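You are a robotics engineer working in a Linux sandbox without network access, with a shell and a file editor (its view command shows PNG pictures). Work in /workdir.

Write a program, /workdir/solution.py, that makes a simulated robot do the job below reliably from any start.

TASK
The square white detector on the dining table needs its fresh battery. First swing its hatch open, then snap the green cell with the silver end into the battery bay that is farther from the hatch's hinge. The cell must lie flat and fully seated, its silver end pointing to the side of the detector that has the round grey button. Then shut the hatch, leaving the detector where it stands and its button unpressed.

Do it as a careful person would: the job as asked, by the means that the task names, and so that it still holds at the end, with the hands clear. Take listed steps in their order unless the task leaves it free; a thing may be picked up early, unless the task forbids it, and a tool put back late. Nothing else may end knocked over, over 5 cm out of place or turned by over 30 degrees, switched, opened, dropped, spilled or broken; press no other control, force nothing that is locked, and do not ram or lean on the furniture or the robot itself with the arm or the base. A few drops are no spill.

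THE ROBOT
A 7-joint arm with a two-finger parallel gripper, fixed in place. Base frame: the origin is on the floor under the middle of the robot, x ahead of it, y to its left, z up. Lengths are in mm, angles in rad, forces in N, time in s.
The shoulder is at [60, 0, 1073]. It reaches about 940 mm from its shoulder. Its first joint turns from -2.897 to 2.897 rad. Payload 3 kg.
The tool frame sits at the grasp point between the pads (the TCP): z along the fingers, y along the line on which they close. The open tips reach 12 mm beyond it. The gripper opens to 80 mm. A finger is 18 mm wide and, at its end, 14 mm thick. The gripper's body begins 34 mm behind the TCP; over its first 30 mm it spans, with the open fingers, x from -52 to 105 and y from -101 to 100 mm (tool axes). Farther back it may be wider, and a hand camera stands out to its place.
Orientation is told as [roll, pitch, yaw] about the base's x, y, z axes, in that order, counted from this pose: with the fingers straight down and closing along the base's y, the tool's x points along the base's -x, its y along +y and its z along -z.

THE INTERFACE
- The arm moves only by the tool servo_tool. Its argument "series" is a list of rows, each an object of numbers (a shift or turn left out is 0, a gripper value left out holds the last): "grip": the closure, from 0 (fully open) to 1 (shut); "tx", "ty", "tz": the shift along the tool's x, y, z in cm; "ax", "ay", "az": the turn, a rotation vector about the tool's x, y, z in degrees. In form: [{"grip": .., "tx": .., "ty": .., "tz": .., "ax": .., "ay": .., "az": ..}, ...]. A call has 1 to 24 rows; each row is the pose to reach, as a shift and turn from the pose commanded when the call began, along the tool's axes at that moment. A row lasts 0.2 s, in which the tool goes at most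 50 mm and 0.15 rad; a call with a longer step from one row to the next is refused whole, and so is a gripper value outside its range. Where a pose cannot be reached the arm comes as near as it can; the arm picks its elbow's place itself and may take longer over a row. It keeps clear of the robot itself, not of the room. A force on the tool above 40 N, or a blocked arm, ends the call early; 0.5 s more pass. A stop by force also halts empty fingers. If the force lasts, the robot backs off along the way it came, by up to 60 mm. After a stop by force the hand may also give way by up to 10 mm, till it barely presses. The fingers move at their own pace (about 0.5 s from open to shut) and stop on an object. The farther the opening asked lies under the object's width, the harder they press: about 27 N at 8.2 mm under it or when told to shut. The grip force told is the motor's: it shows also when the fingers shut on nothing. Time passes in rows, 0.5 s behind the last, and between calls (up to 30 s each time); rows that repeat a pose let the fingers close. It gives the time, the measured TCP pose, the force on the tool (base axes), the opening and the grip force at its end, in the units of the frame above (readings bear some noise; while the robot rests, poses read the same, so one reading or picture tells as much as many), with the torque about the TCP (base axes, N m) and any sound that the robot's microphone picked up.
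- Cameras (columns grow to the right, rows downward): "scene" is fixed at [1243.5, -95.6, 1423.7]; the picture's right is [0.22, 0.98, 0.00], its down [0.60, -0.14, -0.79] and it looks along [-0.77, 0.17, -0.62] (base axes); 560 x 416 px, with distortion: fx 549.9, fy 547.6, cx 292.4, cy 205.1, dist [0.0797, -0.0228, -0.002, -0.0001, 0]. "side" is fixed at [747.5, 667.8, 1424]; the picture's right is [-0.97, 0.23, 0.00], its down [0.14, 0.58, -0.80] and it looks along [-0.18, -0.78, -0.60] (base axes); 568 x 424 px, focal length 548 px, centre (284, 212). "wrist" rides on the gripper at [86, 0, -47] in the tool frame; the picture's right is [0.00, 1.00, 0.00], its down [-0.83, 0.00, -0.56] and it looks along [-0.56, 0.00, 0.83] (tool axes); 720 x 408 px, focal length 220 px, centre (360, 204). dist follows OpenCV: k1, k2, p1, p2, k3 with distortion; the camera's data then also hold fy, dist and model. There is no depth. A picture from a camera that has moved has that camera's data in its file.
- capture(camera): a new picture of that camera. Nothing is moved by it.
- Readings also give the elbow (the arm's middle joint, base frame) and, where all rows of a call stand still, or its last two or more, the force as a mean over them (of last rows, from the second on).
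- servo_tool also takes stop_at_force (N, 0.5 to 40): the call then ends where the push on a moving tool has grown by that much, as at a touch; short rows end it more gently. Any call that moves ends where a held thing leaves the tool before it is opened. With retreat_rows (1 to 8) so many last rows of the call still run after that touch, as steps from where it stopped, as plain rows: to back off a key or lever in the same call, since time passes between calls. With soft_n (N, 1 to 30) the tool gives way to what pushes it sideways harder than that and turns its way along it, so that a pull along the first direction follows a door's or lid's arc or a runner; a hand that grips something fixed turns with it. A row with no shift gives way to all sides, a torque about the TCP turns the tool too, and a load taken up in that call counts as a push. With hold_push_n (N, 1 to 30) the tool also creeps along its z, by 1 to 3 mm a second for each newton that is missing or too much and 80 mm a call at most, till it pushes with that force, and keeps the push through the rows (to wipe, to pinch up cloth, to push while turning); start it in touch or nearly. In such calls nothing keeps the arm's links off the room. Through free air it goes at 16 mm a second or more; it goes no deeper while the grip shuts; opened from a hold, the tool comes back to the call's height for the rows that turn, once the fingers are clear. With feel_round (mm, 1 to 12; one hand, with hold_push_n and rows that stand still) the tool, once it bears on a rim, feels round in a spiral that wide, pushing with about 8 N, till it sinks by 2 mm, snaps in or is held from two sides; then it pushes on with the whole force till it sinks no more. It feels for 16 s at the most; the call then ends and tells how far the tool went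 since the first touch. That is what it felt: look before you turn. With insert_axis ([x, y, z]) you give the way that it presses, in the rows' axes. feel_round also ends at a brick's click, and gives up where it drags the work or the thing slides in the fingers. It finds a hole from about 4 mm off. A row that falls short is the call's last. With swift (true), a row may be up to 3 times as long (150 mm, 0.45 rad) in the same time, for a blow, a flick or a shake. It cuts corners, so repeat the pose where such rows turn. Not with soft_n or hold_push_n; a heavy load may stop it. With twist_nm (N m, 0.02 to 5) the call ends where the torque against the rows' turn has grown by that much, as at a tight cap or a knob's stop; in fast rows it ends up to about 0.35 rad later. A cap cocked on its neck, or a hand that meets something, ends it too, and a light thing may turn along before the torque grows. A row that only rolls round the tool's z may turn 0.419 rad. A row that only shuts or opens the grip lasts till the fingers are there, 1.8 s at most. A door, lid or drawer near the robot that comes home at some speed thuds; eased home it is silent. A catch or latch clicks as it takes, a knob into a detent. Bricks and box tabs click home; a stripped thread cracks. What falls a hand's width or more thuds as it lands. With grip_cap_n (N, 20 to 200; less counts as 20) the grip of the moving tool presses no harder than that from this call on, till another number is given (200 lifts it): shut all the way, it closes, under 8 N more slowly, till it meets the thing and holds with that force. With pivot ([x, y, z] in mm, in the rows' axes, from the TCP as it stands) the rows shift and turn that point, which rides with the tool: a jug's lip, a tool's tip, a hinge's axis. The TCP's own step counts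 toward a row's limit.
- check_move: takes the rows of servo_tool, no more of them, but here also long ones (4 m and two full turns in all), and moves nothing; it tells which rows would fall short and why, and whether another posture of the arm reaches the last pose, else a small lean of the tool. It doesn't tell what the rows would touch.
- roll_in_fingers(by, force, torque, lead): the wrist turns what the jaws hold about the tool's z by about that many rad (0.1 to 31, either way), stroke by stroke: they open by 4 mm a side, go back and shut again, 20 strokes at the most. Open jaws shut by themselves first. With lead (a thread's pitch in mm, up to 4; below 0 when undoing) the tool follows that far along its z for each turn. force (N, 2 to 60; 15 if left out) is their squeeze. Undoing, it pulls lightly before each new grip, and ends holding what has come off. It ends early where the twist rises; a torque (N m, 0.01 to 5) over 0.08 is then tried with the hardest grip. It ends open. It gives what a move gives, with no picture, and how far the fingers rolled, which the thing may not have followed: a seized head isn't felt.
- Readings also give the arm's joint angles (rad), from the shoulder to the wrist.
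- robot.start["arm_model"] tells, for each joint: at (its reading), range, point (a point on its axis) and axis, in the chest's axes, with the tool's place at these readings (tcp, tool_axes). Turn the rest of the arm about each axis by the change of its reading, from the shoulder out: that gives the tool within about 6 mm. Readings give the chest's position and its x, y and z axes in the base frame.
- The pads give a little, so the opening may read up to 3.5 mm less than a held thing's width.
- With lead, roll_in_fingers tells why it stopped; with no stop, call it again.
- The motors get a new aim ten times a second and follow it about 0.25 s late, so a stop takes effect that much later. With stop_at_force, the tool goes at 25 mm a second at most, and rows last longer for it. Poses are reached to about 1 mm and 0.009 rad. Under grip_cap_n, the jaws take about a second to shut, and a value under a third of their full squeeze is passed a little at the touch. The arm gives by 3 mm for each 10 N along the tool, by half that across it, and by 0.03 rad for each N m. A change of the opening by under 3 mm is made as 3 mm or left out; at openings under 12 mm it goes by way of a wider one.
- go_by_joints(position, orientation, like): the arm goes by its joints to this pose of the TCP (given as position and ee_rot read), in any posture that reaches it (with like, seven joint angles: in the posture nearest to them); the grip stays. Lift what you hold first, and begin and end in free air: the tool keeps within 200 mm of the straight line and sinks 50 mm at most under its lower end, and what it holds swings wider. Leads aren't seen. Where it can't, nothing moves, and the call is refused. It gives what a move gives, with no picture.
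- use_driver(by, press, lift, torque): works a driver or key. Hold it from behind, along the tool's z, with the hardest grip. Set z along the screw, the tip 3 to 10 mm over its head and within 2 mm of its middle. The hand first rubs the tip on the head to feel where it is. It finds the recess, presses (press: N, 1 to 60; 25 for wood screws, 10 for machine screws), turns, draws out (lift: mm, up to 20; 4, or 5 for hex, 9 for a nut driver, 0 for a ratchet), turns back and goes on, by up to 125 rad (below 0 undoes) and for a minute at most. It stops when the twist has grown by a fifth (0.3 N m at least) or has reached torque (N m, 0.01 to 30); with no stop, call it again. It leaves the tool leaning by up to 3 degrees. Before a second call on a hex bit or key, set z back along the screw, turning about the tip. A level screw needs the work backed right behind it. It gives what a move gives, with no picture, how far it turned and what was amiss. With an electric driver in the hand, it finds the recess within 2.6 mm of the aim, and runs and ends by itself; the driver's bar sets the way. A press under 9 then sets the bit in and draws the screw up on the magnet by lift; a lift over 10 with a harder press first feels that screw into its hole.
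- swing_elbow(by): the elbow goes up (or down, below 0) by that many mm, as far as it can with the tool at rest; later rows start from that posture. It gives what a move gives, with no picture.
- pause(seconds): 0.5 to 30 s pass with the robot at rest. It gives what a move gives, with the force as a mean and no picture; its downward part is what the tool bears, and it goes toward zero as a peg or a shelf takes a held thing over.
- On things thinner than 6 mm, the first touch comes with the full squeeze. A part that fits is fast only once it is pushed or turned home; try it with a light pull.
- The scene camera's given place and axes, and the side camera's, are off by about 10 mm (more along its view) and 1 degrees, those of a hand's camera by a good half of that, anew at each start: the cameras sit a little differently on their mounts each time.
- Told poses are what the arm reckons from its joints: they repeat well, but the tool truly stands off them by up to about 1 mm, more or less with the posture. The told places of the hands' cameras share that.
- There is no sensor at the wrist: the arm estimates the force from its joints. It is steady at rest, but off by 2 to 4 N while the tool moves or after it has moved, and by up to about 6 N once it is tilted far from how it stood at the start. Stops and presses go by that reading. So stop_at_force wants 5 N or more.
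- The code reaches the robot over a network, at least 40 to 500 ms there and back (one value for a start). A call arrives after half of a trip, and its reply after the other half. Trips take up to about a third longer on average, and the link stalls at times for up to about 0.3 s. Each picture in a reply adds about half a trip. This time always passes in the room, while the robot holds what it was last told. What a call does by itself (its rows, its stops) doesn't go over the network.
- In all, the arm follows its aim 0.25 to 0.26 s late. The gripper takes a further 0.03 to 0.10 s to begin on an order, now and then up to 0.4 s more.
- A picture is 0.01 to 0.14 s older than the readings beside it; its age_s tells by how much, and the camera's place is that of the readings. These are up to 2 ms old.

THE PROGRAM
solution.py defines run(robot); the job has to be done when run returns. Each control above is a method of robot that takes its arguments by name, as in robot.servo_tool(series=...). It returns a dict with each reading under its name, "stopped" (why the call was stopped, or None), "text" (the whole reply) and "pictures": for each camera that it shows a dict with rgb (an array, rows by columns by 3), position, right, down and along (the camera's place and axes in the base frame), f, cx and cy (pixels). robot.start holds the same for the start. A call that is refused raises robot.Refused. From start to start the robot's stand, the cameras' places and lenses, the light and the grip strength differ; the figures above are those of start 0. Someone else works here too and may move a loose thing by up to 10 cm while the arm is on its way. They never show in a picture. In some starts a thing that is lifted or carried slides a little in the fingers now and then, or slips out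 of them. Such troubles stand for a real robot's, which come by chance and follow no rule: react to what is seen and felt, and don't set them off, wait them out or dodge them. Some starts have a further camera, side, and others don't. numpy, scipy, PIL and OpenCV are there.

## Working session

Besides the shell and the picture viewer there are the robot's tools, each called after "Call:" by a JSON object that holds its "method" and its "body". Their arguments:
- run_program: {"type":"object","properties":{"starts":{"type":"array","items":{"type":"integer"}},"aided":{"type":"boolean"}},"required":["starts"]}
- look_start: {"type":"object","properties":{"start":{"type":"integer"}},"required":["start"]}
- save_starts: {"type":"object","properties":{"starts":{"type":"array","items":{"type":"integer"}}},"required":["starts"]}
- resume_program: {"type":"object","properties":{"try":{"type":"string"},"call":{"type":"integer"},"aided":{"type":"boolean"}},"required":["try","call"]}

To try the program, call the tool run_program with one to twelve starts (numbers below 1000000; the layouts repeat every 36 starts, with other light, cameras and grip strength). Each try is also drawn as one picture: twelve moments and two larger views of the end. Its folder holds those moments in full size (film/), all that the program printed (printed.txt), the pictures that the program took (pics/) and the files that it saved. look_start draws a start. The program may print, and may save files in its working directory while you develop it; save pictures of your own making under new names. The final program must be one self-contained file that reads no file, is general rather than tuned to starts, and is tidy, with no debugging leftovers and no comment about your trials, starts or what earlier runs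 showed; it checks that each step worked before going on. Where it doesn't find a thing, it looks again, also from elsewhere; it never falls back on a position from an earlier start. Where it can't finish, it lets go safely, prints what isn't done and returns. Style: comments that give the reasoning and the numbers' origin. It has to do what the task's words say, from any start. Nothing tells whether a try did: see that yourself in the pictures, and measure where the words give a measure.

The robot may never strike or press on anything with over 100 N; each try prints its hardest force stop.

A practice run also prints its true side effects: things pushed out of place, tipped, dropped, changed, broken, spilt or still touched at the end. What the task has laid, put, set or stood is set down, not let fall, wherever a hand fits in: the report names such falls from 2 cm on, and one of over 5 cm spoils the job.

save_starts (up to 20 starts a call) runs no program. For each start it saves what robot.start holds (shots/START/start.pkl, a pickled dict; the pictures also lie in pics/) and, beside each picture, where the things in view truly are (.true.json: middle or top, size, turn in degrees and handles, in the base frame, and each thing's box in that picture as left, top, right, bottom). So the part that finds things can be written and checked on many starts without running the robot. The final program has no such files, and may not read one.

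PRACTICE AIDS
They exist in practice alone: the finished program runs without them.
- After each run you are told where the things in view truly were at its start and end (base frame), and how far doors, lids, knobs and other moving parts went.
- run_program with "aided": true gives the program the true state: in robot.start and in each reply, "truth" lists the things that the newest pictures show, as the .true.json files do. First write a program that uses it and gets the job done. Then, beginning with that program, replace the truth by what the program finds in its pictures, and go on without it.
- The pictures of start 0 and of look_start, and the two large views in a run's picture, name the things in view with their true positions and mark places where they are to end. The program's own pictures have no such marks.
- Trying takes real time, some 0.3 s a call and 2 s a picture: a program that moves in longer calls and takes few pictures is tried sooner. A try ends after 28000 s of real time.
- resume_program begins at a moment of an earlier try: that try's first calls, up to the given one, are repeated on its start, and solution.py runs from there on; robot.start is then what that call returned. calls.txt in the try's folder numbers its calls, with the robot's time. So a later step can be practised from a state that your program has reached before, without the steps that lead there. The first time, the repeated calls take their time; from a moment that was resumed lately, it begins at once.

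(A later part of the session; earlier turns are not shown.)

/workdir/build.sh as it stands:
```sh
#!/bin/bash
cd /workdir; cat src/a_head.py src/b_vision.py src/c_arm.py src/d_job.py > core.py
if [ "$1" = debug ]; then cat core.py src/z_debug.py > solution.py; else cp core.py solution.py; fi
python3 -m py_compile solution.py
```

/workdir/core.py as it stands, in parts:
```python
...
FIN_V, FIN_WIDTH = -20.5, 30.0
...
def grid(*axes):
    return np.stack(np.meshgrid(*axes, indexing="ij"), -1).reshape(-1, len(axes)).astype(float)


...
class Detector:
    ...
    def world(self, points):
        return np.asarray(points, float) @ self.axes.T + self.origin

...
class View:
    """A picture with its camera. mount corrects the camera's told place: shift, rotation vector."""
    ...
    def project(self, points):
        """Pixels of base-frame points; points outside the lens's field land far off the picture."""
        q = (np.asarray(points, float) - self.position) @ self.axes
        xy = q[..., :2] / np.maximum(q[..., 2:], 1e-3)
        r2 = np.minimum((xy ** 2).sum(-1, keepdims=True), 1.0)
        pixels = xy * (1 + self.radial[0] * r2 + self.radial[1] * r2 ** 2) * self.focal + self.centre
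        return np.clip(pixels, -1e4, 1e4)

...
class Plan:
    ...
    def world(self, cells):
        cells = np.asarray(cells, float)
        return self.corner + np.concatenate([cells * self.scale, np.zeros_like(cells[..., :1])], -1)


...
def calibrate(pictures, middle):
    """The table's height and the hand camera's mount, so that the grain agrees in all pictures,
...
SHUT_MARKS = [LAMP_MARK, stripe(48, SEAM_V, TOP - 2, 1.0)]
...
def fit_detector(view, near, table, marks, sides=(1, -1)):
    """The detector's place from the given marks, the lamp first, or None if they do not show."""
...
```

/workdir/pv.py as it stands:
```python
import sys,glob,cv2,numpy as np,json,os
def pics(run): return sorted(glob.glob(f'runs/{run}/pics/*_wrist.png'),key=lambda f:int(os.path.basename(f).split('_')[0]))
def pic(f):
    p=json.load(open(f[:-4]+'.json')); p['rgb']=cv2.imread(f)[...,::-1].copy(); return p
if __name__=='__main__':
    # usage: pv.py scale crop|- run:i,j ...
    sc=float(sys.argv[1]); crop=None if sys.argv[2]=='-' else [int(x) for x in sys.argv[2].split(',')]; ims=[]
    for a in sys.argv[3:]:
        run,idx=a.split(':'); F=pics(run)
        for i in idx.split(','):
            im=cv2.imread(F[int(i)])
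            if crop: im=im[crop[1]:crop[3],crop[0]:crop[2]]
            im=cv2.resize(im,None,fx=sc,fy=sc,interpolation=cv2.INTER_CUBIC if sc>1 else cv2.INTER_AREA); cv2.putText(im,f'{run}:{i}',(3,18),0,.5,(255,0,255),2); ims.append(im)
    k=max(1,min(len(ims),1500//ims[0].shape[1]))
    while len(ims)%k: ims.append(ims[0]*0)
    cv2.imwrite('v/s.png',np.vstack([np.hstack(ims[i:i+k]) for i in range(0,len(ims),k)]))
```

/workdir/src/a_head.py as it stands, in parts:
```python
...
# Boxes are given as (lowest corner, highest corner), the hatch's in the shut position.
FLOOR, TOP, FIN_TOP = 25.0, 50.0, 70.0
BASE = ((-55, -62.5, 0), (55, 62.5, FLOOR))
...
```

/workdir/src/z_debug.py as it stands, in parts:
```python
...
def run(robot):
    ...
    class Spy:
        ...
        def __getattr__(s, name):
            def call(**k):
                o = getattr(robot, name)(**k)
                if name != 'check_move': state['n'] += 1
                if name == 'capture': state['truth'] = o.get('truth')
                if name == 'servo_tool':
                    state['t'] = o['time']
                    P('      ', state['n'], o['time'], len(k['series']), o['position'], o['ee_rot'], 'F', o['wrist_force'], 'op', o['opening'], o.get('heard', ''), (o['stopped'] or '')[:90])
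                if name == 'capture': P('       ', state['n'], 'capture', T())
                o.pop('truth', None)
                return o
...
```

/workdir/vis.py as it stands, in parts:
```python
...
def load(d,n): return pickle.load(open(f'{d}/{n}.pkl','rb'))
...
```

```bash
cd /workdir && cut -c1-190 runs/010_start0/log.txt | sed -n '/put_in_bay/,$p' | grep -v capture | head -75; echo; grep -n -B12 -A25 "left the tool" runs/010_start4/log.txt | cut -c1-200 | head -50
```

```text
put_in_bay None | cell ([672.0, 197.0, 821.0], -2.0, 0) hatch 110.0 bay ([671.0, 198.0, 795.0], 0.0)
       69 107.7 4 [671.4, 196.8, 915.5] [0.0, -0.004, 1.543] F [1.1, -0.5, -1.3] op 59.2  
       70 109.0 3 [674.1, 252.1, 915.7] [0.002, 0.006, 1.533] F [0.5, 0.0, 0.5] op 59.2  
fit_detector Det([671.49 197.34 795.38], -0.86, 1) | cell ([673.0, 198.0, 802.0], 0.0, 0) hatch 110.0 bay ([671.0, 198.0, 795.0], 0.0)
cell_in_bay [1.056, -8.565, 31.5] | cell ([673.0, 198.0, 802.0], 0.0, 0) hatch 110.0 bay ([671.0, 198.0, 795.0], 0.0)
       72 111.0 2 [674.1, 252.1, 915.5] [0.0, 0.004, 1.533] F [0.5, 0.0, 0.5] op 0.0  
       73 112.3 3 [672.2, 197.8, 915.2] [-0.002, -0.005, 1.553] F [0.7, -0.4, -0.1] op 0.0  
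       74 113.8 4 [672.9, 198.5, 830.5] [0.008, 0.003, 1.56] F [0.4, -0.3, -0.1] op 0.0  
has_moved False | cell ([673.0, 198.0, 802.0], 0.0, 0) hatch 110.0 bay ([671.0, 198.0, 795.0], 0.0)
       76 118.8 21 [673.9, 199.3, 820.4] [-0.007, -0.002, 1.557] F [-1.1, 0.0, 2.7] op 0.0  stopped in row 20: the force on the tool changed by as much as was asked; the commanded po
       77 120.7 6 [672.4, 198.1, 835.2] [0.0, -0.004, 1.557] F [0.2, 0.9, -1.7] op 0.0  
press 37.52 | cell ([673.0, 198.0, 802.0], 0.0, 0) hatch 110.0 bay ([671.0, 198.0, 795.0], 0.0)
       78 122.2 4 [672.3, 198.9, 915.1] [0.0, -0.004, 1.557] F [-0.3, 0.4, -0.9] op 0.0  
       79 123.5 3 [672.3, 252.6, 915.2] [0.004, 0.005, 1.557] F [-2.1, 0.4, -0.9] op 0.0  
fit_detector Det([672.74 197.65 795.38], -1.55, 1) | cell ([673.0, 198.0, 802.0], 0.0, 0) hatch 110.0 bay ([672.0, 198.0, 795.0], -1.0)
cell_in_bay [-0.024, -8.911, 31.5] | cell ([673.0, 198.0, 802.0], 0.0, 0) hatch 110.0 bay ([672.0, 198.0, 795.0], -1.0)
       81 125.6 2 [672.4, 252.3, 915.3] [0.002, 0.005, 1.557] F [-2.2, 0.4, -1.0] op 45.9  
       82 127.7 7 [677.6, 359.6, 915.4] [0.004, 0.677, 1.541] F [1.0, 0.4, 0.5] op 45.9  
       83 128.8 2 [677.3, 358.9, 893.8] [0.002, 0.681, 1.55] F [0.5, 0.4, -0.7] op 45.9  
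       84 129.9 2 [676.5, 345.2, 877.9] [-0.011, 0.682, 1.532] F [1.0, 0.2, -0.5] op 45.9  
       85 131.1 2 [677.3, 345.0, 876.2] [0.002, 0.679, 1.55] F [1.0, 0.7, -0.8] op 45.9  
       86 132.2 2 [676.1, 345.4, 877.1] [0.002, 0.679, 1.541] F [1.5, 0.9, -0.5] op 45.9  
       87 134.1 6 [676.8, 334.4, 863.2] [0.004, 0.688, 1.55] F [0.4, 1.4, -0.2] op 45.9  
       88 135.2 2 [676.0, 334.0, 863.5] [0.002, 0.677, 1.546] F [0.9, 1.2, -0.4] op 45.9  
       89 136.5 2 [676.1, 334.0, 863.5] [0.002, 0.677, 1.546] F [1.2, 1.3, -0.3] op 29.8  
       90 140.4 16 [674.3, 246.3, 887.5] [-0.005, -0.354, 1.539] F [-1.6, 0.6, 2.0] op 29.8  
       91 142.1 2 [674.3, 246.2, 887.5] [-0.007, -0.354, 1.539] F [-1.4, 0.3, -0.7] op 41.9  
       92 145.0 10 [673.4, 249.1, 887.0] [0.002, 0.707, 1.547] F [1.4, 0.2, -1.4] op 41.9  
       93 146.1 2 [674.1, 246.5, 886.0] [0.0, 0.698, 1.546] F [0.8, 0.9, -1.3] op 41.9  
       94 147.4 2 [674.1, 246.5, 886.1] [0.002, 0.696, 1.547] F [0.8, 1.0, -1.2] op 29.4  
       95 150.9 14 [672.3, 190.6, 843.1] [0.0, -0.089, 1.543] F [1.5, -0.1, 0.4] op 29.8  
       96 154.8 16 [672.9, 184.5, 835.6] [0.002, -0.211, 1.543] F [-0.4, -0.1, 3.3] op 29.8 thud 
       97 156.6 2 [672.7, 184.3, 835.6] [0.002, -0.211, 1.543] F [0.3, -0.1, -0.6] op 41.9  
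       98 158.1 4 [672.3, 177.7, 867.7] [-0.002, -0.22, 1.543] F [-0.1, -0.5, -1.1] op 41.9  
swing_hatch None | cell ([673.0, 198.0, 802.0], 0.0, 0) hatch 110.0 bay ([672.0, 198.0, 795.0], -1.0)
       99 159.4 3 [672.6, 176.9, 916.1] [-0.002, -0.22, 1.543] F [-0.4, -0.7, -1.0] op 41.9  
       100 161.7 7 [676.2, 325.3, 998.1] [0.004, 0.318, 1.55] F [0.3, -1.0, -0.4] op 41.9  
fit_detector None | cell ([673.0, 195.0, 802.0], -1.0, 0) hatch -0.0 bay ([673.0, 196.0, 795.0], -2.0)
fit_detector Det([673.18 195.03 795.38], -2.23, 1) | cell ([673.0, 195.0, 802.0], -1.0, 0) hatch -0.0 bay ([673.0, 196.0, 795.0], -2.0)
hatch_angle 0.00 | cell ([673.0, 195.0, 802.0], -1.0, 0) hatch -0.0 bay ([673.0, 196.0, 795.0], -2.0)
has_moved False | cell ([673.0, 195.0, 802.0], -1.0, 0) hatch -0.0 bay ([673.0, 196.0, 795.0], -2.0)
       102 164.2 6 [675.0, 247.5, 893.0] [0.002, 0.263, 1.529] F [-0.7, -0.5, -0.2] op 41.9  
fit_detector Det([673.25 195.32 795.38], -1.91, 1) | cell ([673.0, 195.0, 802.0], -1.0, 0) hatch -0.0 bay ([673.0, 196.0, 795.0], -2.0)
       104 166.0 2 [674.8, 247.1, 893.0] [0.002, 0.258, 1.529] F [-0.3, -0.3, -0.1] op 0.0  
       105 167.1 2 [674.7, 247.3, 915.0] [-0.002, 0.258, 1.527] F [-0.1, -0.1, 0.0] op 0.0  
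       106 168.6 4 [673.1, 183.9, 915.9] [-0.006, 0.003, 1.537] F [-0.7, 0.5, -1.0] op 0.0  
       107 169.9 3 [672.2, 184.8, 862.5] [0.003, 0.003, 1.539] F [0.0, -0.1, -0.1] op 0.0  
has_moved False | cell ([673.0, 195.0, 802.0], -1.0, 0) hatch -0.0 bay ([673.0, 196.0, 795.0], -2.0)
       109 175.2 21 [673.8, 185.0, 847.6] [0.0, -0.005, 1.539] F [-7.8, -0.8, 21.1] op 0.0  
!! press Trouble('the fingertips met nothing to press')
       110 177.2 2 [673.9, 184.9, 847.9] [0.001, -0.005, 1.539] F [-0.7, -0.3, 0.4] op 12.1  
       111 178.7 4 [673.3, 184.1, 904.6] [0.003, -0.005, 1.538] F [-0.1, -0.5, 0.3] op 12.1  
       112 179.8 2 [674.1, 185.2, 915.7] [0.001, -0.005, 1.539] F [-0.2, -0.5, 0.8] op 12.1  
       113 181.9 7 [677.0, 322.2, 998.9] [-0.002, 0.311, 1.532] F [1.1, -0.2, -0.2] op 12.1  
fit_detector None | cell ([675.0, 196.0, 802.0], -1.0, 0) hatch -0.0 bay ([675.0, 196.0, 795.0], -2.0)
fit_detector Det([674.91 195.39 795.38], -2.03, 1) | cell ([675.0, 196.0, 802.0], -1.0, 0) hatch -0.0 bay ([675.0, 196.0, 795.0], -2.0)
hatch_angle 0.00 | cell ([675.0, 196.0, 802.0], -1.0, 0) hatch -0.0 bay ([675.0, 196.0, 795.0], -2.0)
has_moved False | cell ([675.0, 196.0, 802.0], -1.0, 0) hatch -0.0 bay ([675.0, 196.0, 795.0], -2.0)
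       115 184.5 6 [677.6, 247.6, 893.1] [-0.002, 0.27, 1.54] F [-0.7, -0.7, -0.7] op 12.1  
fit_detector Det([674.71 195.78 795.38], -1.80, 1) | cell ([675.0, 196.0, 802.0], -1.0, 0) hatch -0.0 bay ([675.0, 196.0, 795.0], -2.0)
       117 186.1 2 [677.6, 247.7, 893.0] [-0.002, 0.27, 1.54] F [-0.6, -0.7, -0.7] op 0.0  
       118 187.2 2 [677.0, 246.9, 915.4] [-0.002, 0.27, 1.54] F [-0.7, -0.2, -0.7] op 0.0  
       119 188.9 4 [674.6, 184.9, 915.1] [-0.003, -0.002, 1.538] F [0.7, -1.7, -0.3] op 0.0  
       120 190.2 3 [674.0, 185.1, 862.9] [0.005, -0.004, 1.538] F [-0.4, 0.7, 0.4] op 0.0  
has_moved False | cell ([675.0, 196.0, 802.0], -1.0, 0) hatch -0.0 bay ([675.0, 196.0, 795.0], -2.0)
       122 195.6 22 [675.6, 185.2, 847.6] [-0.001, 0.005, 1.538] F [-6.8, -2.7, 22.2] op 0.0  
!! press Trouble('the fingertips met nothing to press')
       123 197.7 2 [675.6, 184.9, 848.0] [0.0, 0.004, 1.538] F [-0.7, 0.5, 0.5] op 12.1  
       124 199.2 4 [674.1, 184.7, 904.3] [0.0, 0.004, 1.538] F [-0.7, 0.3, -0.3] op 12.1  
       125 200.3 2 [675.9, 184.8, 915.5] [-0.001, 0.004, 1.538] F [-0.6, 0.0, 0.2] op 12.1  
       126 202.4 7 [678.3, 322.8, 998.5] [0.003, 0.312, 1.541] F [0.7, -0.1, -0.3] op 12.1  
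fit_detector None | cell ([676.0, 196.0, 802.0], -1.0, 0) hatch -0.0 bay ([676.0, 196.0, 795.0], -2.0)
fit_detector Det([675.96 195.53 795.38], -2.03, 1) | cell ([676.0, 196.0, 802.0], -1.0, 0) hatch -0.0 bay ([676.0, 196.0, 795.0], -2.0)
hatch_angle 0.00 | cell ([676.0, 196.0, 802.0], -1.0, 0) hatch -0.0 bay ([676.0, 196.0, 795.0], -2.0)
has_moved False | cell ([676.0, 196.0, 802.0], -1.0, 0) hatch -0.0 bay ([676.0, 196.0, 795.0], -2.0)

60-find_cells [Cell([829.7 150.3 777.1], 90.8)] | cell ([830.0, 150.0, 777.0], 90.0, 0) hatch 110.0 bay ([671.0, 197.0, 795.0], 0.0)
61-       45 72.0 2 [672.3, 245.1, 1016.4] [0.0, 0.173, 1.538] F [-0.8, -0.1, -0.9] op 65.5  
62-       46 75.7 15 [830.2, 150.6, 915.7] [0.005, 0.002, -3.127] F [-1.5, 0.3, -0.9] op 65.5  
63-       47 77.2 4 [830.1, 150.7, 836.4] [-0.002, -0.005, -3.129] F [-0.9, 0.6, 0.0] op 65.5  
64-       48 78.3 2 [829.9, 150.5, 836.8] [-0.002, 0.005, -3.13] F [-0.9, 1.2, 0.9] op 65.5  
65-        49 capture | cell ([830.0, 150.0, 777.0], 90.0, 0) hatch 110.0 bay ([671.0, 197.0, 795.0], 0.0)
66-find_cells [Cell([830.  151.1 777.1], 90.0)] | cell ([830.0, 150.0, 777.0], 90.0, 0) hatch 110.0 bay ([671.0, 197.0, 795.0], 0.0)
67-       50 80.1 3 [829.2, 150.4, 802.4] [-0.002, 0.0, -3.122] F [-1.2, 1.1, -0.2] op 65.5  
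68-       51 81.9 5 [829.6, 149.9, 786.5] [-0.002, -0.001, -3.131] F [-1.9, 1.7, 0.9] op 65.5  
69-       52 83.0 2 [829.6, 150.6, 787.0] [0.004, 0.002, -3.125] F [-0.1, 0.5, -0.1] op 65.5  
70-       53 84.3 2 [829.6, 150.5, 787.2] [0.004, 0.002, -3.124] F [-1.7, -0.7, -0.4] op 49.3  
71-pick [Cell([830.  151.1 777.1], 90.0), Grasp([829.7 150.3 786.6], 181, 0, 50.0, True)] | cell ([830.0, 150.0, 777.0], 90.0, 0) hatch 110.0 bay ([671.0, 197.0, 795.0], 0.0)
72:       54 86.0 4 [829.9, 150.4, 831.0] [0.004, 0.002, -3.125] F [-2.1, -0.4, -0.7] op 0.0  stopped in row 4: the held thing left the tool; the commanded pose is now the measured one
73:!! put_in_bay Trouble('a move was stopped: stopped in row 4: the held thing left the tool; the commanded pose is now the measured one')
74-       55 87.3 2 [830.0, 150.3, 831.2] [0.004, 0.002, -3.125] F [-2.1, 0.1, -0.6] op 11.9  
75-       56 88.8 4 [829.9, 150.6, 915.2] [0.004, 0.002, -3.124] F [-0.7, 0.6, -1.4] op 11.9  
76-       57 92.6 15 [676.3, 322.6, 1000.8] [0.002, 0.309, 1.538] F [-1.9, -0.4, -0.4] op 11.9  
77-        58 capture | cell None hatch None bay None
78-fit_detector Det([671.47 196.71 795.61], -1.28, 1) | cell None hatch None bay None
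79-hatch_angle 109.00 | cell None hatch None bay None
80-has_moved False | cell None hatch None bay None
81-       59 94.8 5 [672.8, 251.4, 915.1] [-0.004, 0.0, 1.55] F [-1.7, -0.1, 0.5] op 11.9  
82-        60 capture | cell None hatch None bay None
83-fit_detector Det([671.39 196.33 795.61], -1.07, 1) | cell None hatch None bay None
84-       61 96.5 2 [672.1, 252.5, 915.2] [-0.004, 0.0, 1.55] F [-0.6, 0.3, 0.5] op 11.9  
85-        62 capture | cell None hatch None bay None
86-fit_detector Det([671.63 196.5  795.61], -1.43, 1) | cell None hatch None bay None
87-cell_in_bay None | cell None hatch None bay None
88-       63 98.7 5 [673.2, 246.4, 1015.9] [0.005, 0.178, 1.552] F [0.8, 2.0, 0.2] op 11.9  
89-        64 capture | cell None hatch None bay None
90-find_cells [Cell([850.7 149.  777.1], 86.6)] | cell None hatch None bay None
91-       65 101.0 2 [673.5, 246.1, 1015.9] [0.005, 0.176, 1.552] F [0.8, 1.7, 0.1] op 66.1  
92-       66 104.5 14 [849.8, 147.1, 916.1] [-0.003, -0.002, 3.079] F [-0.7, -1.3, 0.7] op 66.1  
93-       67 106.3 4 [850.8, 149.8, 836.0] [0.002, 0.002, 3.079] F [-0.8, 0.5, -0.8] op 66.1  
94-       68 107.4 2 [851.7, 149.2, 837.1] [0.002, 0.002, 3.087] F [-0.8, -0.3, -0.9] op 66.1  
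95-       69 108.5 2 [849.8, 148.5, 836.3] [-0.003, -0.005, 3.079] F [-1.3, 0.5, 0.0] op 66.1  
96-       70 109.7 2 [850.9, 149.6, 836.7] [0.002, 0.002, 3.087] F [-0.4, -0.8, -1.1] op 66.1  
97-        71 capture | cell None hatch None bay None
98-find_cells [Cell([851.7 149.3 777.1], 86.2)] | cell None hatch None bay None
```

View /workdir/runs/010_start4/film.png

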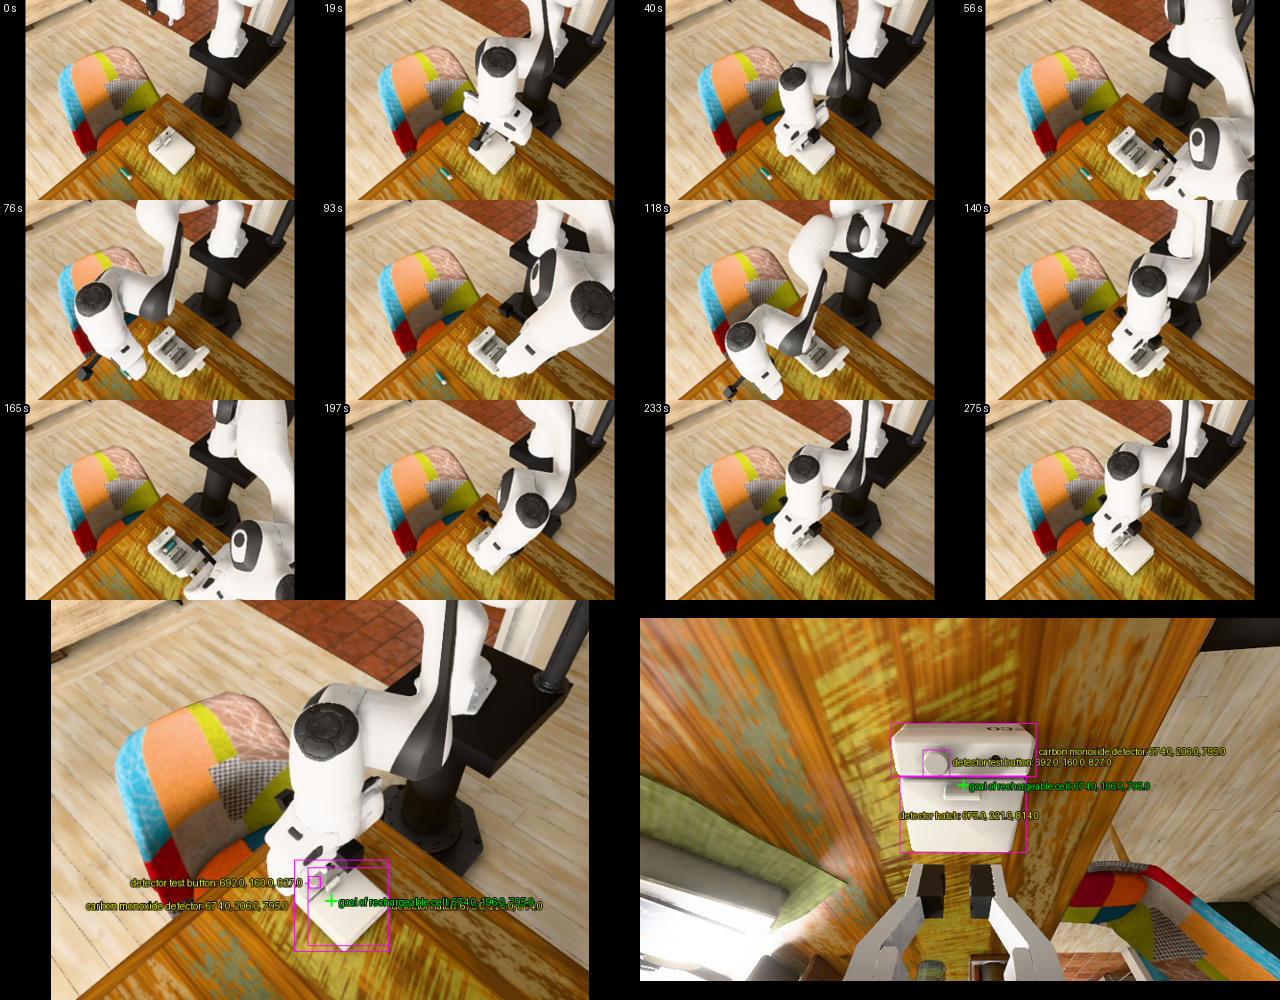

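```bash
cd /workdir && python3 - <<'E'
import json,glob
for f in ['shots/0/pics/000_scene.true.json','shots/2/pics/000_scene.true.json']:
    try:
        d=json.load(open(f))
    except Exception as e:
        print(e, glob.glob('shots/0/*/*')); continue
    for t in (d if isinstance(d,list) else d.get('things',d)): print(json.dumps(t)[:420])
    break
E
for r in 0 2 3 4; do grep -B1 "press" runs/010_start$r/log.txt | cut -c1-125 | grep -v '^--' | head -6; grep calibrate runs/010_start$r/log.txt | cut -c1-100; done
cat > t4.py <<'E'
import sys,numpy as np,cv2
from core import *
from pv import pics,pic
run='010_start0';F=pics(run);mid=np.array([670,207,750.])
P=[pic(f) for f in F[1:7]]; tb,m,h=calibrate(P,mid)
det=fit_detector(View(P[-1],m),mid,tb,SHUT_MARKS); out=[]
for i in (2,5,8,9):
    v=View(pic(F[i]),m); c=v.project(det.world([0,FIN_V,58])).astype(int); x0,y0=c[0]-45,c[1]-40
    im=cv2.resize(v.rgb[y0:y0+80,x0:x0+90,::-1],None,fx=8,fy=8,interpolation=cv2.INTER_CUBIC)
    for w,col in ((70,(0,0,255)),(65,(255,0,0)),(50,(0,160,0))):
        for p in v.project(det.world(grid([-15,15],[-23.5,-17.5],[w]))): cv2.circle(im,tuple(((p-[x0,y0]+.5)*8).astype(int).tolist()),4,col,-1)
    out.append(im)
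cv2.imwrite('v/s.png',np.vstack([np.hstack(out[:2]),np.hstack(out[2:])]))
E
python3 t4.py
```

```text
{"name": "detector hatch", "centre": [670.0, 222.0, 814.0], "handles": [[670.0, 187.0, 830.0]], "moves": "turns", "axis": [-1.0, 0.0, 0.0], "pivot": [670.0, 270.0, 797.0], "now": -0.0, "shut_open": [0.0, 110.0], "box": [370, 239, 449, 305]}
{"name": "rechargeable cell", "centre": [830.0, 150.0, 777.0], "size": [50.0, 13.0, 13.0], "yaw": 90.0, "tilt": 0, "foot_top_z": [770.0, 783.0], "box": [379, 367, 417, 385]}
{"name": "detector front bay", "top": [670.0, 198.0, 795.0], "size": [52.0, 17.0], "yaw": 0.0}
       77 120.7 6 [672.4, 198.1, 835.2] [0.0, -0.004, 1.557] F [0.2, 0.9, -1.7] op 0.0  
press 37.52 | cell ([673.0, 198.0, 802.0], 0.0, 0) hatch 110.0 bay ([671.0, 198.0, 795.0], 0.0)
       109 175.2 21 [673.8, 185.0, 847.6] [0.0, -0.005, 1.539] F [-7.8, -0.8, 21.1] op 0.0  
!! press Trouble('the fingertips met nothing to press')
       122 195.6 22 [675.6, 185.2, 847.6] [-0.001, 0.005, 1.538] F [-6.8, -2.7, 22.2] op 0.0  
!! press Trouble('the fingertips met nothing to press')
calibrate [770.38, [5.033, 6.807, -9.403, 0.003, 0.006, -0.007], ..] | cell ([830.0, 150.0, 777.0], 
       77 121.5 6 [617.9, 145.6, 835.3] [-0.002, -0.001, 1.583] F [2.2, 0.3, -0.9] op 0.0  
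press 37.70 | cell ([620.0, 146.0, 802.0], 0.0, 0) hatch 110.0 bay ([620.0, 146.0, 795.0], 1.0)
       110 180.5 6 [620.6, 133.9, 862.4] [0.0, 0.003, 1.58] F [1.2, 0.6, 1.2] op 0.0  
press 64.90 | cell ([619.0, 143.0, 802.0], -1.0, 0) hatch -0.0 bay ([619.0, 145.0, 795.0], 0.0)
       122 199.4 21 [620.3, 133.9, 847.9] [-0.003, 0.002, 1.583] F [-6.2, 0.5, 21.0] op 0.0  
!! press Trouble('the fingertips met nothing to press')
calibrate [770.70, [4.213, -5.124, -5.774, -0.005, -0.006, -0.008], ..] | cell ([780.0, 100.0, 777.0
       76 137.8 6 [620.1, 199.5, 834.3] [-0.002, 0.0, 1.595] F [0.7, -0.4, -1.0] op 0.0  
press 38.07 | cell ([620.0, 197.0, 802.0], -2.0, 45) hatch 110.0 bay ([619.0, 197.0, 795.0], 0.0)
       106 197.4 21 [620.5, 186.0, 846.7] [-0.006, -0.002, 1.604] F [-5.3, -2.0, 24.7] op 0.0  
!! press Trouble('the fingertips met nothing to press')
       119 221.6 21 [622.3, 185.3, 846.8] [-0.004, 0.0, 1.601] F [-5.8, -1.2, 24.5] op 0.0  
!! press Trouble('the fingertips met nothing to press')
calibrate [768.93, [-2.832, -3.602, -17.875, 0.002, 0.004, -0.026], ..] | cell ([780.0, 150.0, 777.0
       96 149.2 6 [671.8, 196.2, 835.8] [0.004, 0.0, 1.546] F [-0.2, 1.2, -0.4] op 0.0  
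press 38.49 | cell ([672.0, 196.0, 802.0], 0.0, 165) hatch 110.0 bay ([671.0, 197.0, 795.0], 0.0)
       130 208.8 22 [674.2, 183.7, 848.1] [-0.002, -0.004, 1.529] F [-7.0, 0.6, 21.3] op 0.0  
!! press Trouble('the fingertips met nothing to press')
       143 229.1 21 [674.3, 184.8, 848.3] [0.0, -0.002, 1.529] F [-6.8, -0.8, 21.7] op 0.0  
!! press Trouble('the fingertips met nothing to press')
calibrate [770.61, [1.672, 2.334, 0.861, 0.008, -0.005, -0.003], ..] | cell ([830.0, 150.0, 777.0], 
```

View /workdir/v/s.png

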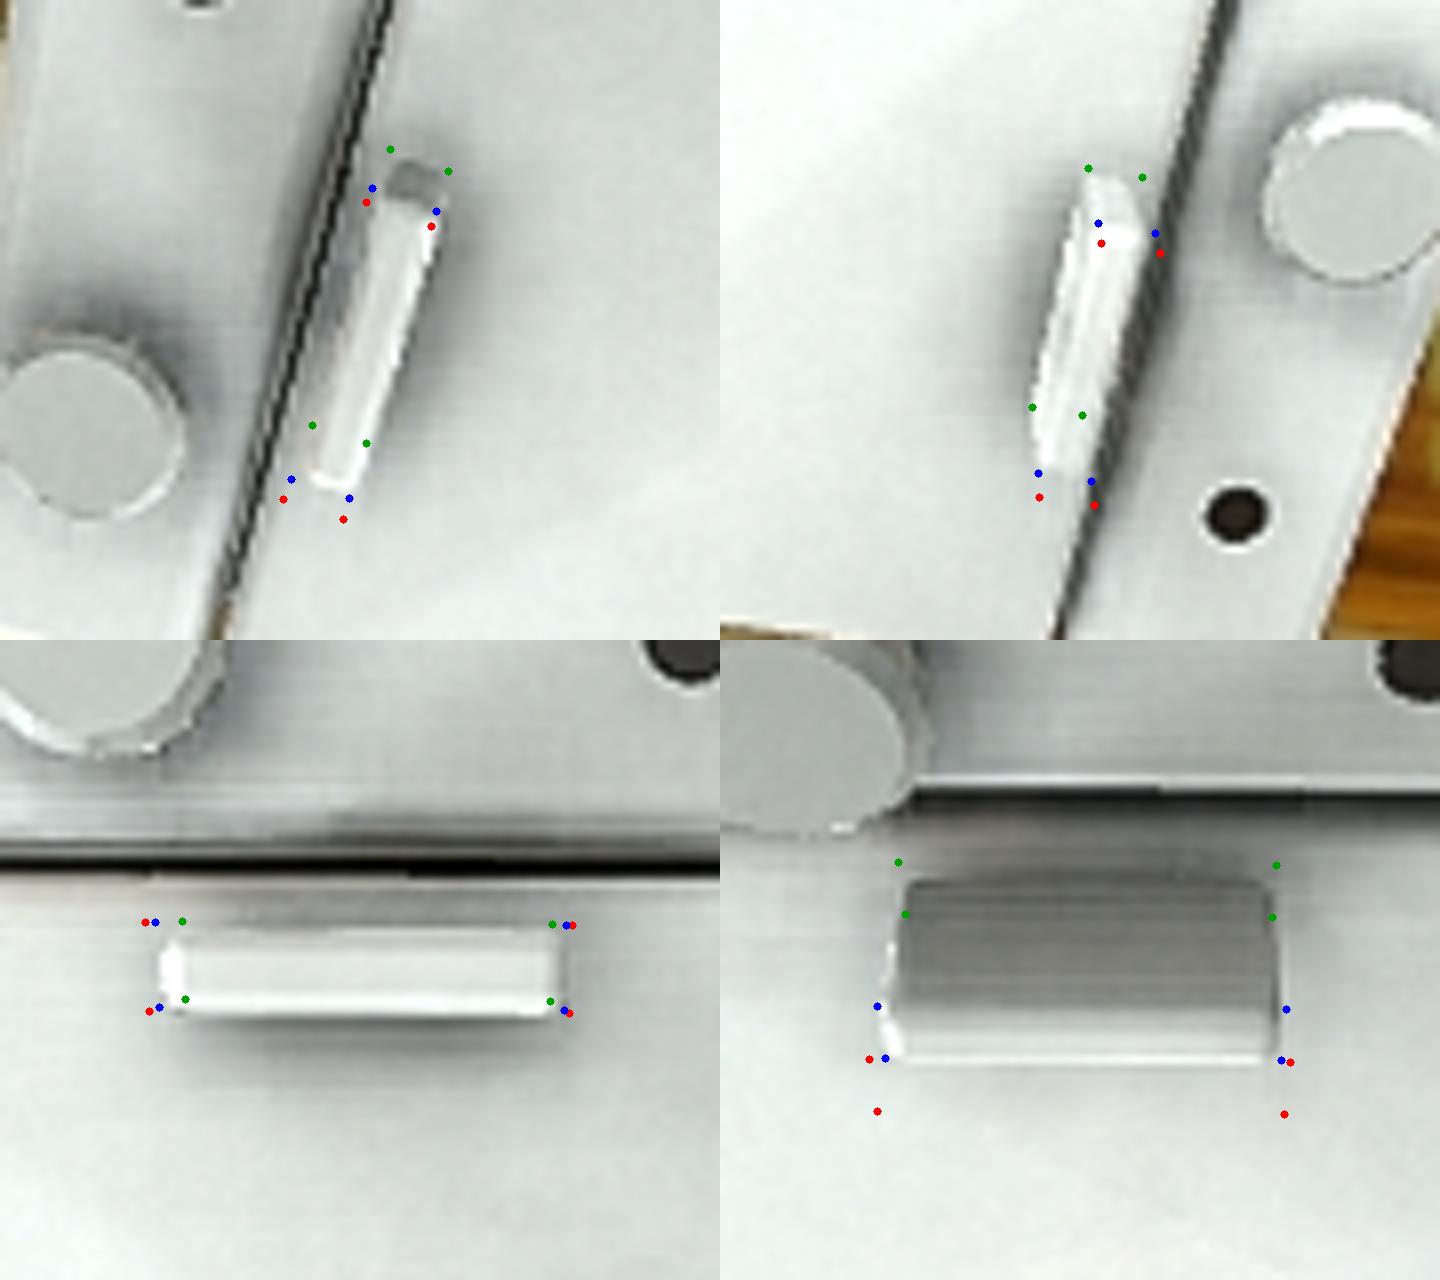

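```bash
cd /workdir && sed -i 's/FLOOR, TOP, FIN_TOP = 25.0, 50.0, 70.0/FLOOR, TOP, FIN_TOP = 25.0, 50.0, 65.0/' src/a_head.py && sed -i "s/state\['truth'\] = o.get('truth')/state['truth'] = o.get('truth') or state['truth']/" src/z_debug.py && ./build.sh debug
```

```text
(no output)
```

Call:
{"method": "run_program", "body": {"starts": [5,6,7,8,9,10,11,12,13,14,15,16], "aided": true}}

```text
start 5: the program ran to its end; ended at 176 s after 125 calls; force stops 0; side effects: none; picture: runs/011_start5/film.png
truly, at the start (base frame, mm): detector hatch middle [570.0, 222.0, 814.0], turned to -0.0 degrees (shut 0.0, open 110.0); rechargeable cell middle [730.0, 150.0, 777.0], turned 90.0 degrees; detector front bay top [570.0, 198.0, 795.0], turned 0.0 degrees; detector test button middle [590.0, 162.0, 827.0], slid to -0.0 (shut 0.0, open 4.0); carbon monoxide detector middle [570.0, 207.0, 795.0], turned 0.0 degrees
truly, at the end (base frame, mm): detector hatch middle [572.0, 223.0, 814.0], turned to -0.0 degrees (shut 0.0, open 110.0); rechargeable cell middle [572.0, 197.0, 802.0], turned -2.0 degrees; detector front bay top [571.0, 199.0, 795.0], turned -1.0 degrees; detector test button middle [591.0, 162.0, 827.0], slid to -0.0 (shut 0.0, open 4.0); carbon monoxide detector middle [571.0, 208.0, 795.0], turned -1.0 degrees
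truly, parts that move: detector hatch turns from 0 (shut) to 110 (open) degrees: -0 at the start, -0 to 110 on the way, -0 at the end; detector test button slides from 0 (shut) to 4 (open) mm: -0 at the start, -0 to -0 on the way, -0 at the end
Done: the cell is seated in the front bay and the hatch is shut.

start 6: the program ran to its end; ended at 158 s after 109 calls; force stops 0; side effects: none; picture: runs/011_start6/film.png
truly, at the start (base frame, mm): detector hatch middle [620.0, 172.0, 814.0], turned to -0.0 degrees (shut 0.0, open 110.0); rechargeable cell middle [780.0, 100.0, 777.0], turned 90.0 degrees; detector front bay top [620.0, 148.0, 795.0], turned 0.0 degrees; gas cylinder middle [560.0, 680.0, 907.0], turned 0.0 degrees
truly, at the end (base frame, mm): detector hatch middle [623.0, 172.0, 814.0], turned to -0.0 degrees (shut 0.0, open 110.0); rechargeable cell middle [623.0, 147.0, 802.0], turned -1.0 degrees; detector front bay top [623.0, 148.0, 795.0], turned -1.0 degrees; detector test button middle [642.0, 112.0, 827.0], slid to -0.0 (shut 0.0, open 4.0); carbon monoxide detector middle [623.0, 158.0, 795.0], turned -1.0 degrees
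truly, parts that move: detector hatch turns from 0 (shut) to 110 (open) degrees: -0 at the start, -0 to 110 on the way, -0 at the end; detector test button slides from 0 (shut) to 4 (open) mm: -0 at the start, -0 to -0 on the way, -0 at the end
Done: the cell is seated in the front bay and the hatch is shut.

start 7: the program ran to its end; ended at 185 s after 135 calls; force stops 0; side effects: none; picture: runs/011_start7/film.png
truly, at the start (base frame, mm): detector hatch middle [620.0, 223.0, 814.0], turned to -0.0 degrees (shut 0.0, open 110.0); rechargeable cell middle [780.0, 150.0, 777.0], turned 90.0 degrees; detector front bay top [620.0, 198.0, 795.0], turned 0.0 degrees; detector test button middle [640.0, 162.0, 827.0], slid to -0.0 (shut 0.0, open 4.0); carbon monoxide detector middle [620.0, 208.0, 795.0], turned 0.0 degrees
truly, at the end (base frame, mm): detector hatch middle [622.0, 223.0, 814.0], turned to -0.0 degrees (shut 0.0, open 110.0); rechargeable cell middle [620.0, 197.0, 802.0], turned -1.0 degrees; detector front bay top [622.0, 198.0, 795.0], turned -1.0 degrees; detector test button middle [641.0, 162.0, 827.0], slid to -0.0 (shut 0.0, open 4.0); carbon monoxide detector middle [622.0, 208.0, 795.0], turned -1.0 degrees
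truly, parts that move: detector hatch turns from 0 (shut) to 110 (open) degrees: -0 at the start, -0 to 110 on the way, -0 at the end; detector test button slides from 0 (shut) to 4 (open) mm: -0 at the start, -0 to -0 on the way, -0 at the end; gas button slides from 0 (shut) to 4 (open) mm: -0 at the start, -0 to -0 on the way, -0 at the end
Trouble: the fingers met something on the way to the cell.
Done: the cell is seated in the front bay and the hatch is shut.

start 8: the program ran to its end; ended at 168 s after 110 calls; force stops 0; side effects: none; picture: runs/011_start8/film.png
truly, at the start (base frame, mm): detector hatch middle [670.0, 223.0, 814.0], turned to -0.0 degrees (shut 0.0, open 110.0); rechargeable cell middle [830.0, 150.0, 777.0], turned 90.0 degrees; detector front bay top [670.0, 198.0, 795.0], turned 0.0 degrees
truly, at the end (base frame, mm): detector hatch middle [671.0, 221.0, 814.0], turned to -0.0 degrees (shut 0.0, open 110.0); rechargeable cell middle [671.0, 198.0, 802.0], turned 0.0 degrees; detector front bay top [671.0, 197.0, 795.0], turned 0.0 degrees; detector test button middle [690.0, 161.0, 827.0], slid to -0.0 (shut 0.0, open 4.0); carbon monoxide detector middle [671.0, 207.0, 795.0], turned 0.0 degrees
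truly, parts that move: detector hatch turns from 0 (shut) to 110 (open) degrees: -0 at the start, -0 to 110 on the way, -0 at the end; detector test button slides from 0 (shut) to 4 (open) mm: -0 at the start, -0 to -0 on the way, -0 at the end
Done: the cell is seated in the front bay and the hatch is shut.

start 9: the program ran to its end; ended at 177 s after 125 calls; force stops 0; side effects: none; picture: runs/011_start9/film.png
truly, at the start (base frame, mm): detector hatch middle [570.0, 223.0, 814.0], turned to -0.0 degrees (shut 0.0, open 110.0); rechargeable cell middle [730.0, 150.0, 777.0], turned 90.0 degrees; detector front bay top [570.0, 198.0, 795.0], turned 0.0 degrees; detector test button middle [590.0, 162.0, 827.0], slid to -0.0 (shut 0.0, open 4.0); carbon monoxide detector middle [570.0, 208.0, 795.0], turned 0.0 degrees
truly, at the end (base frame, mm): detector hatch middle [573.0, 222.0, 814.0], turned to -0.0 degrees (shut 0.0, open 110.0); rechargeable cell middle [574.0, 198.0, 802.0], turned 1.0 degrees; detector front bay top [573.0, 198.0, 795.0], turned 1.0 degrees; detector test button middle [594.0, 162.0, 827.0], slid to -0.0 (shut 0.0, open 4.0); carbon monoxide detector middle [573.0, 208.0, 795.0], turned 1.0 degrees
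truly, parts that move: detector hatch turns from 0 (shut) to 110 (open) degrees: -0 at the start, -0 to 110 on the way, -0 at the end; detector test button slides from 0 (shut) to 4 (open) mm: -0 at the start, -0 to -0 on the way, -0 at the end
Done: the cell is seated in the front bay and the hatch is shut.

start 10: the program ran to its end; ended at 189 s after 178 calls; force stops 0; side effects: none; picture: runs/011_start10/film.png
truly, at the start (base frame, mm): detector hatch middle [620.0, 173.0, 814.0], turned to -0.0 degrees (shut 0.0, open 110.0); rechargeable cell middle [780.0, 100.0, 777.0], turned 90.0 degrees; detector front bay top [620.0, 148.0, 795.0], turned 0.0 degrees; detector test button middle [640.0, 112.0, 827.0], slid to -0.0 (shut 0.0, open 4.0); carbon monoxide detector middle [620.0, 158.0, 795.0], turned 0.0 degrees
truly, at the end (base frame, mm): detector hatch middle [622.0, 252.0, 836.0], turned to 110.0 degrees (shut 0.0, open 110.0); rechargeable cell middle [730.0, 215.0, 777.0], turned 18.0 degrees; detector front bay top [621.0, 148.0, 795.0], turned -1.0 degrees; detector test button middle [641.0, 111.0, 827.0], slid to -0.0 (shut 0.0, open 4.0); carbon monoxide detector middle [621.0, 157.0, 795.0], turned -1.0 degrees
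truly, parts that move: detector hatch turns from 0 (shut) to 110 (open) degrees: -0 at the start, -0 to 110 on the way, 110 at the end; detector test button slides from 0 (shut) to 4 (open) mm: -0 at the start, -0 to -0 on the way, -0 at the end
Trouble: a move was stopped: stopped in row 14: the held thing left the tool; the commanded pose is now the measured one.
Trouble: there is no way to take the cell where it lies.
Trouble: there is no way to take the cell where it lies.
Trouble: there is no way to take the cell where it lies.
Trouble: there is no way to take the cell where it lies.
Trouble: there is no way to take the cell where it lies.
Trouble: there is no way to take the cell where it lies.
Trouble: there is no way to take the cell where it lies.
Not done: seating the cell, shutting the hatch.

start 11: the program ran to its end; ended at 170 s after 124 calls; force stops 0; side effects: none; picture: runs/011_start11/film.png
truly, at the start (base frame, mm): detector hatch middle [620.0, 223.0, 814.0], turned to -0.0 degrees (shut 0.0, open 110.0); rechargeable cell middle [780.0, 150.0, 777.0], turned 90.0 degrees; detector front bay top [620.0, 198.0, 795.0], turned 0.0 degrees; detector test button middle [640.0, 162.0, 827.0], slid to -0.0 (shut 0.0, open 4.0); carbon monoxide detector middle [620.0, 208.0, 795.0], turned 0.0 degrees
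truly, at the end (base frame, mm): detector hatch middle [621.0, 222.0, 814.0], turned to -0.0 degrees (shut 0.0, open 110.0); rechargeable cell middle [621.0, 196.0, 802.0], turned -1.0 degrees; detector front bay top [620.0, 197.0, 795.0], turned -1.0 degrees; detector test button middle [640.0, 161.0, 827.0], slid to -0.0 (shut 0.0, open 4.0); carbon monoxide detector middle [620.0, 207.0, 795.0], turned -1.0 degrees
truly, parts that move: detector hatch turns from 0 (shut) to 110 (open) degrees: -0 at the start, -0 to 110 on the way, -0 at the end; detector test button slides from 0 (shut) to 4 (open) mm: -0 at the start, -0 to -0 on the way, -0 at the end
Done: the cell is seated in the front bay and the hatch is shut.

start 12: the program ran to its end; ended at 182 s after 116 calls; force stops 0; side effects: none; picture: runs/011_start12/film.png
truly, at the start (base frame, mm): detector hatch middle [670.0, 223.0, 814.0], turned to -0.0 degrees (shut 0.0, open 110.0); rechargeable cell middle [830.0, 150.0, 777.0], turned 90.0 degrees; detector front bay top [670.0, 198.0, 795.0], turned 0.0 degrees
truly, at the end (base frame, mm): detector hatch middle [673.0, 221.0, 814.0], turned to -0.0 degrees (shut 0.0, open 110.0); rechargeable cell middle [672.0, 197.0, 802.0], turned -1.0 degrees; detector front bay top [673.0, 197.0, 795.0], turned -1.0 degrees; detector test button middle [692.0, 161.0, 827.0], slid to -0.0 (shut 0.0, open 4.0); carbon monoxide detector middle [673.0, 206.0, 795.0], turned -1.0 degrees
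truly, parts that move: detector hatch turns from 0 (shut) to 110 (open) degrees: -0 at the start, -0 to 110 on the way, -0 at the end; detector test button slides from 0 (shut) to 4 (open) mm: -0 at the start, -0 to -0 on the way, -0 at the end
Done: the cell is seated in the front bay and the hatch is shut.

start 13: the program ran to its end; ended at 165 s after 109 calls; force stops 0; side effects: none; picture: runs/011_start13/film.png
truly, at the start (base frame, mm): detector hatch middle [570.0, 223.0, 814.0], turned to -0.0 degrees (shut 0.0, open 110.0); rechargeable cell middle [730.0, 150.0, 777.0], turned 90.0 degrees; detector front bay top [570.0, 198.0, 795.0], turned 0.0 degrees
truly, at the end (base frame, mm): detector hatch middle [570.0, 220.0, 814.0], turned to -0.0 degrees (shut 0.0, open 110.0); rechargeable cell middle [568.0, 195.0, 802.0], turned -1.0 degrees; detector front bay top [570.0, 196.0, 795.0], turned -1.0 degrees; detector test button middle [589.0, 160.0, 827.0], slid to -0.0 (shut 0.0, open 4.0); carbon monoxide detector middle [570.0, 206.0, 795.0], turned -1.0 degrees
truly, parts that move: detector hatch turns from 0 (shut) to 110 (open) degrees: -0 at the start, -0 to 110 on the way, -0 at the end; detector test button slides from 0 (shut) to 4 (open) mm: -0 at the start, -0 to -0 on the way, -0 at the end
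Done: the cell is seated in the front bay and the hatch is shut.

start 14: the program ran to its end; ended at 156 s after 112 calls; force stops 0; side effects: none; picture: runs/011_start14/film.png
truly, at the start (base frame, mm): detector hatch middle [620.0, 172.0, 814.0], turned to -0.0 degrees (shut 0.0, open 110.0); rechargeable cell middle [780.0, 100.0, 777.0], turned 90.0 degrees; detector front bay top [620.0, 148.0, 795.0], turned 0.0 degrees
truly, at the end (base frame, mm): detector hatch middle [623.0, 170.0, 814.0], turned to -0.0 degrees (shut 0.0, open 110.0); rechargeable cell middle [624.0, 146.0, 802.0], turned 1.0 degrees; detector front bay top [623.0, 146.0, 795.0], turned 1.0 degrees; detector test button middle [644.0, 110.0, 827.0], slid to -0.0 (shut 0.0, open 4.0); carbon monoxide detector middle [623.0, 155.0, 795.0], turned 1.0 degrees
truly, parts that move: detector hatch turns from 0 (shut) to 110 (open) degrees: -0 at the start, -0 to 110 on the way, -0 at the end; detector test button slides from 0 (shut) to 4 (open) mm: -0 at the start, -0 to -0 on the way, -0 at the end
Done: the cell is seated in the front bay and the hatch is shut.

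start 15: the program ran to its end; ended at 210 s after 135 calls; force stops 0; side effects: none; picture: runs/011_start15/film.png
truly, at the start (base frame, mm): detector hatch middle [620.0, 222.0, 814.0], turned to -0.0 degrees (shut 0.0, open 110.0); rechargeable cell middle [780.0, 150.0, 777.0], turned 90.0 degrees; detector front bay top [620.0, 198.0, 795.0], turned 0.0 degrees; detector test button middle [640.0, 162.0, 827.0], slid to -0.0 (shut 0.0, open 4.0); carbon monoxide detector middle [620.0, 207.0, 795.0], turned 0.0 degrees
truly, at the end (base frame, mm): detector hatch middle [622.0, 221.0, 814.0], turned to -0.0 degrees (shut 0.0, open 110.0); rechargeable cell middle [623.0, 196.0, 802.0], turned -3.0 degrees; detector front bay top [622.0, 197.0, 795.0], turned -1.0 degrees; detector test button middle [641.0, 160.0, 827.0], slid to -0.0 (shut 0.0, open 4.0); carbon monoxide detector middle [622.0, 206.0, 795.0], turned -1.0 degrees
truly, parts that move: detector hatch turns from 0 (shut) to 110 (open) degrees: -0 at the start, -0 to 110 on the way, -0 at the end; detector test button slides from 0 (shut) to 4 (open) mm: -0 at the start, -0 to -0 on the way, -0 at the end
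Trouble: a move was stopped: stopped in row 4: the held thing left the tool; the commanded pose is now the measured one.
Done: the cell is seated in the front bay and the hatch is shut.

start 16: the program ran to its end; ended at 164 s after 116 calls; force stops 0; side effects: none; picture: runs/011_start16/film.png
truly, at the start (base frame, mm): detector hatch middle [670.0, 222.0, 814.0], turned to -0.0 degrees (shut 0.0, open 110.0); rechargeable cell middle [830.0, 150.0, 777.0], turned 90.0 degrees; detector front bay top [670.0, 198.0, 795.0], turned 0.0 degrees; detector test button middle [690.0, 162.0, 827.0], slid to -0.0 (shut 0.0, open 4.0)
truly, at the end (base frame, mm): detector hatch middle [671.0, 219.0, 814.0], turned to -0.0 degrees (shut 0.0, open 110.0); rechargeable cell middle [671.0, 193.0, 802.0], turned -1.0 degrees; detector front bay top [670.0, 195.0, 795.0], turned -1.0 degrees; detector test button middle [690.0, 158.0, 827.0], slid to -0.0 (shut 0.0, open 4.0); carbon monoxide detector middle [671.0, 204.0, 795.0], turned -1.0 degrees
truly, parts that move: detector hatch turns from 0 (shut) to 110 (open) degrees: -0 at the start, -0 to 110 on the way, -0 at the end; detector test button slides from 0 (shut) to 4 (open) mm: -0 at the start, -0 to -0 on the way, -0 at the end
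Done: the cell is seated in the front bay and the hatch is shut.
```

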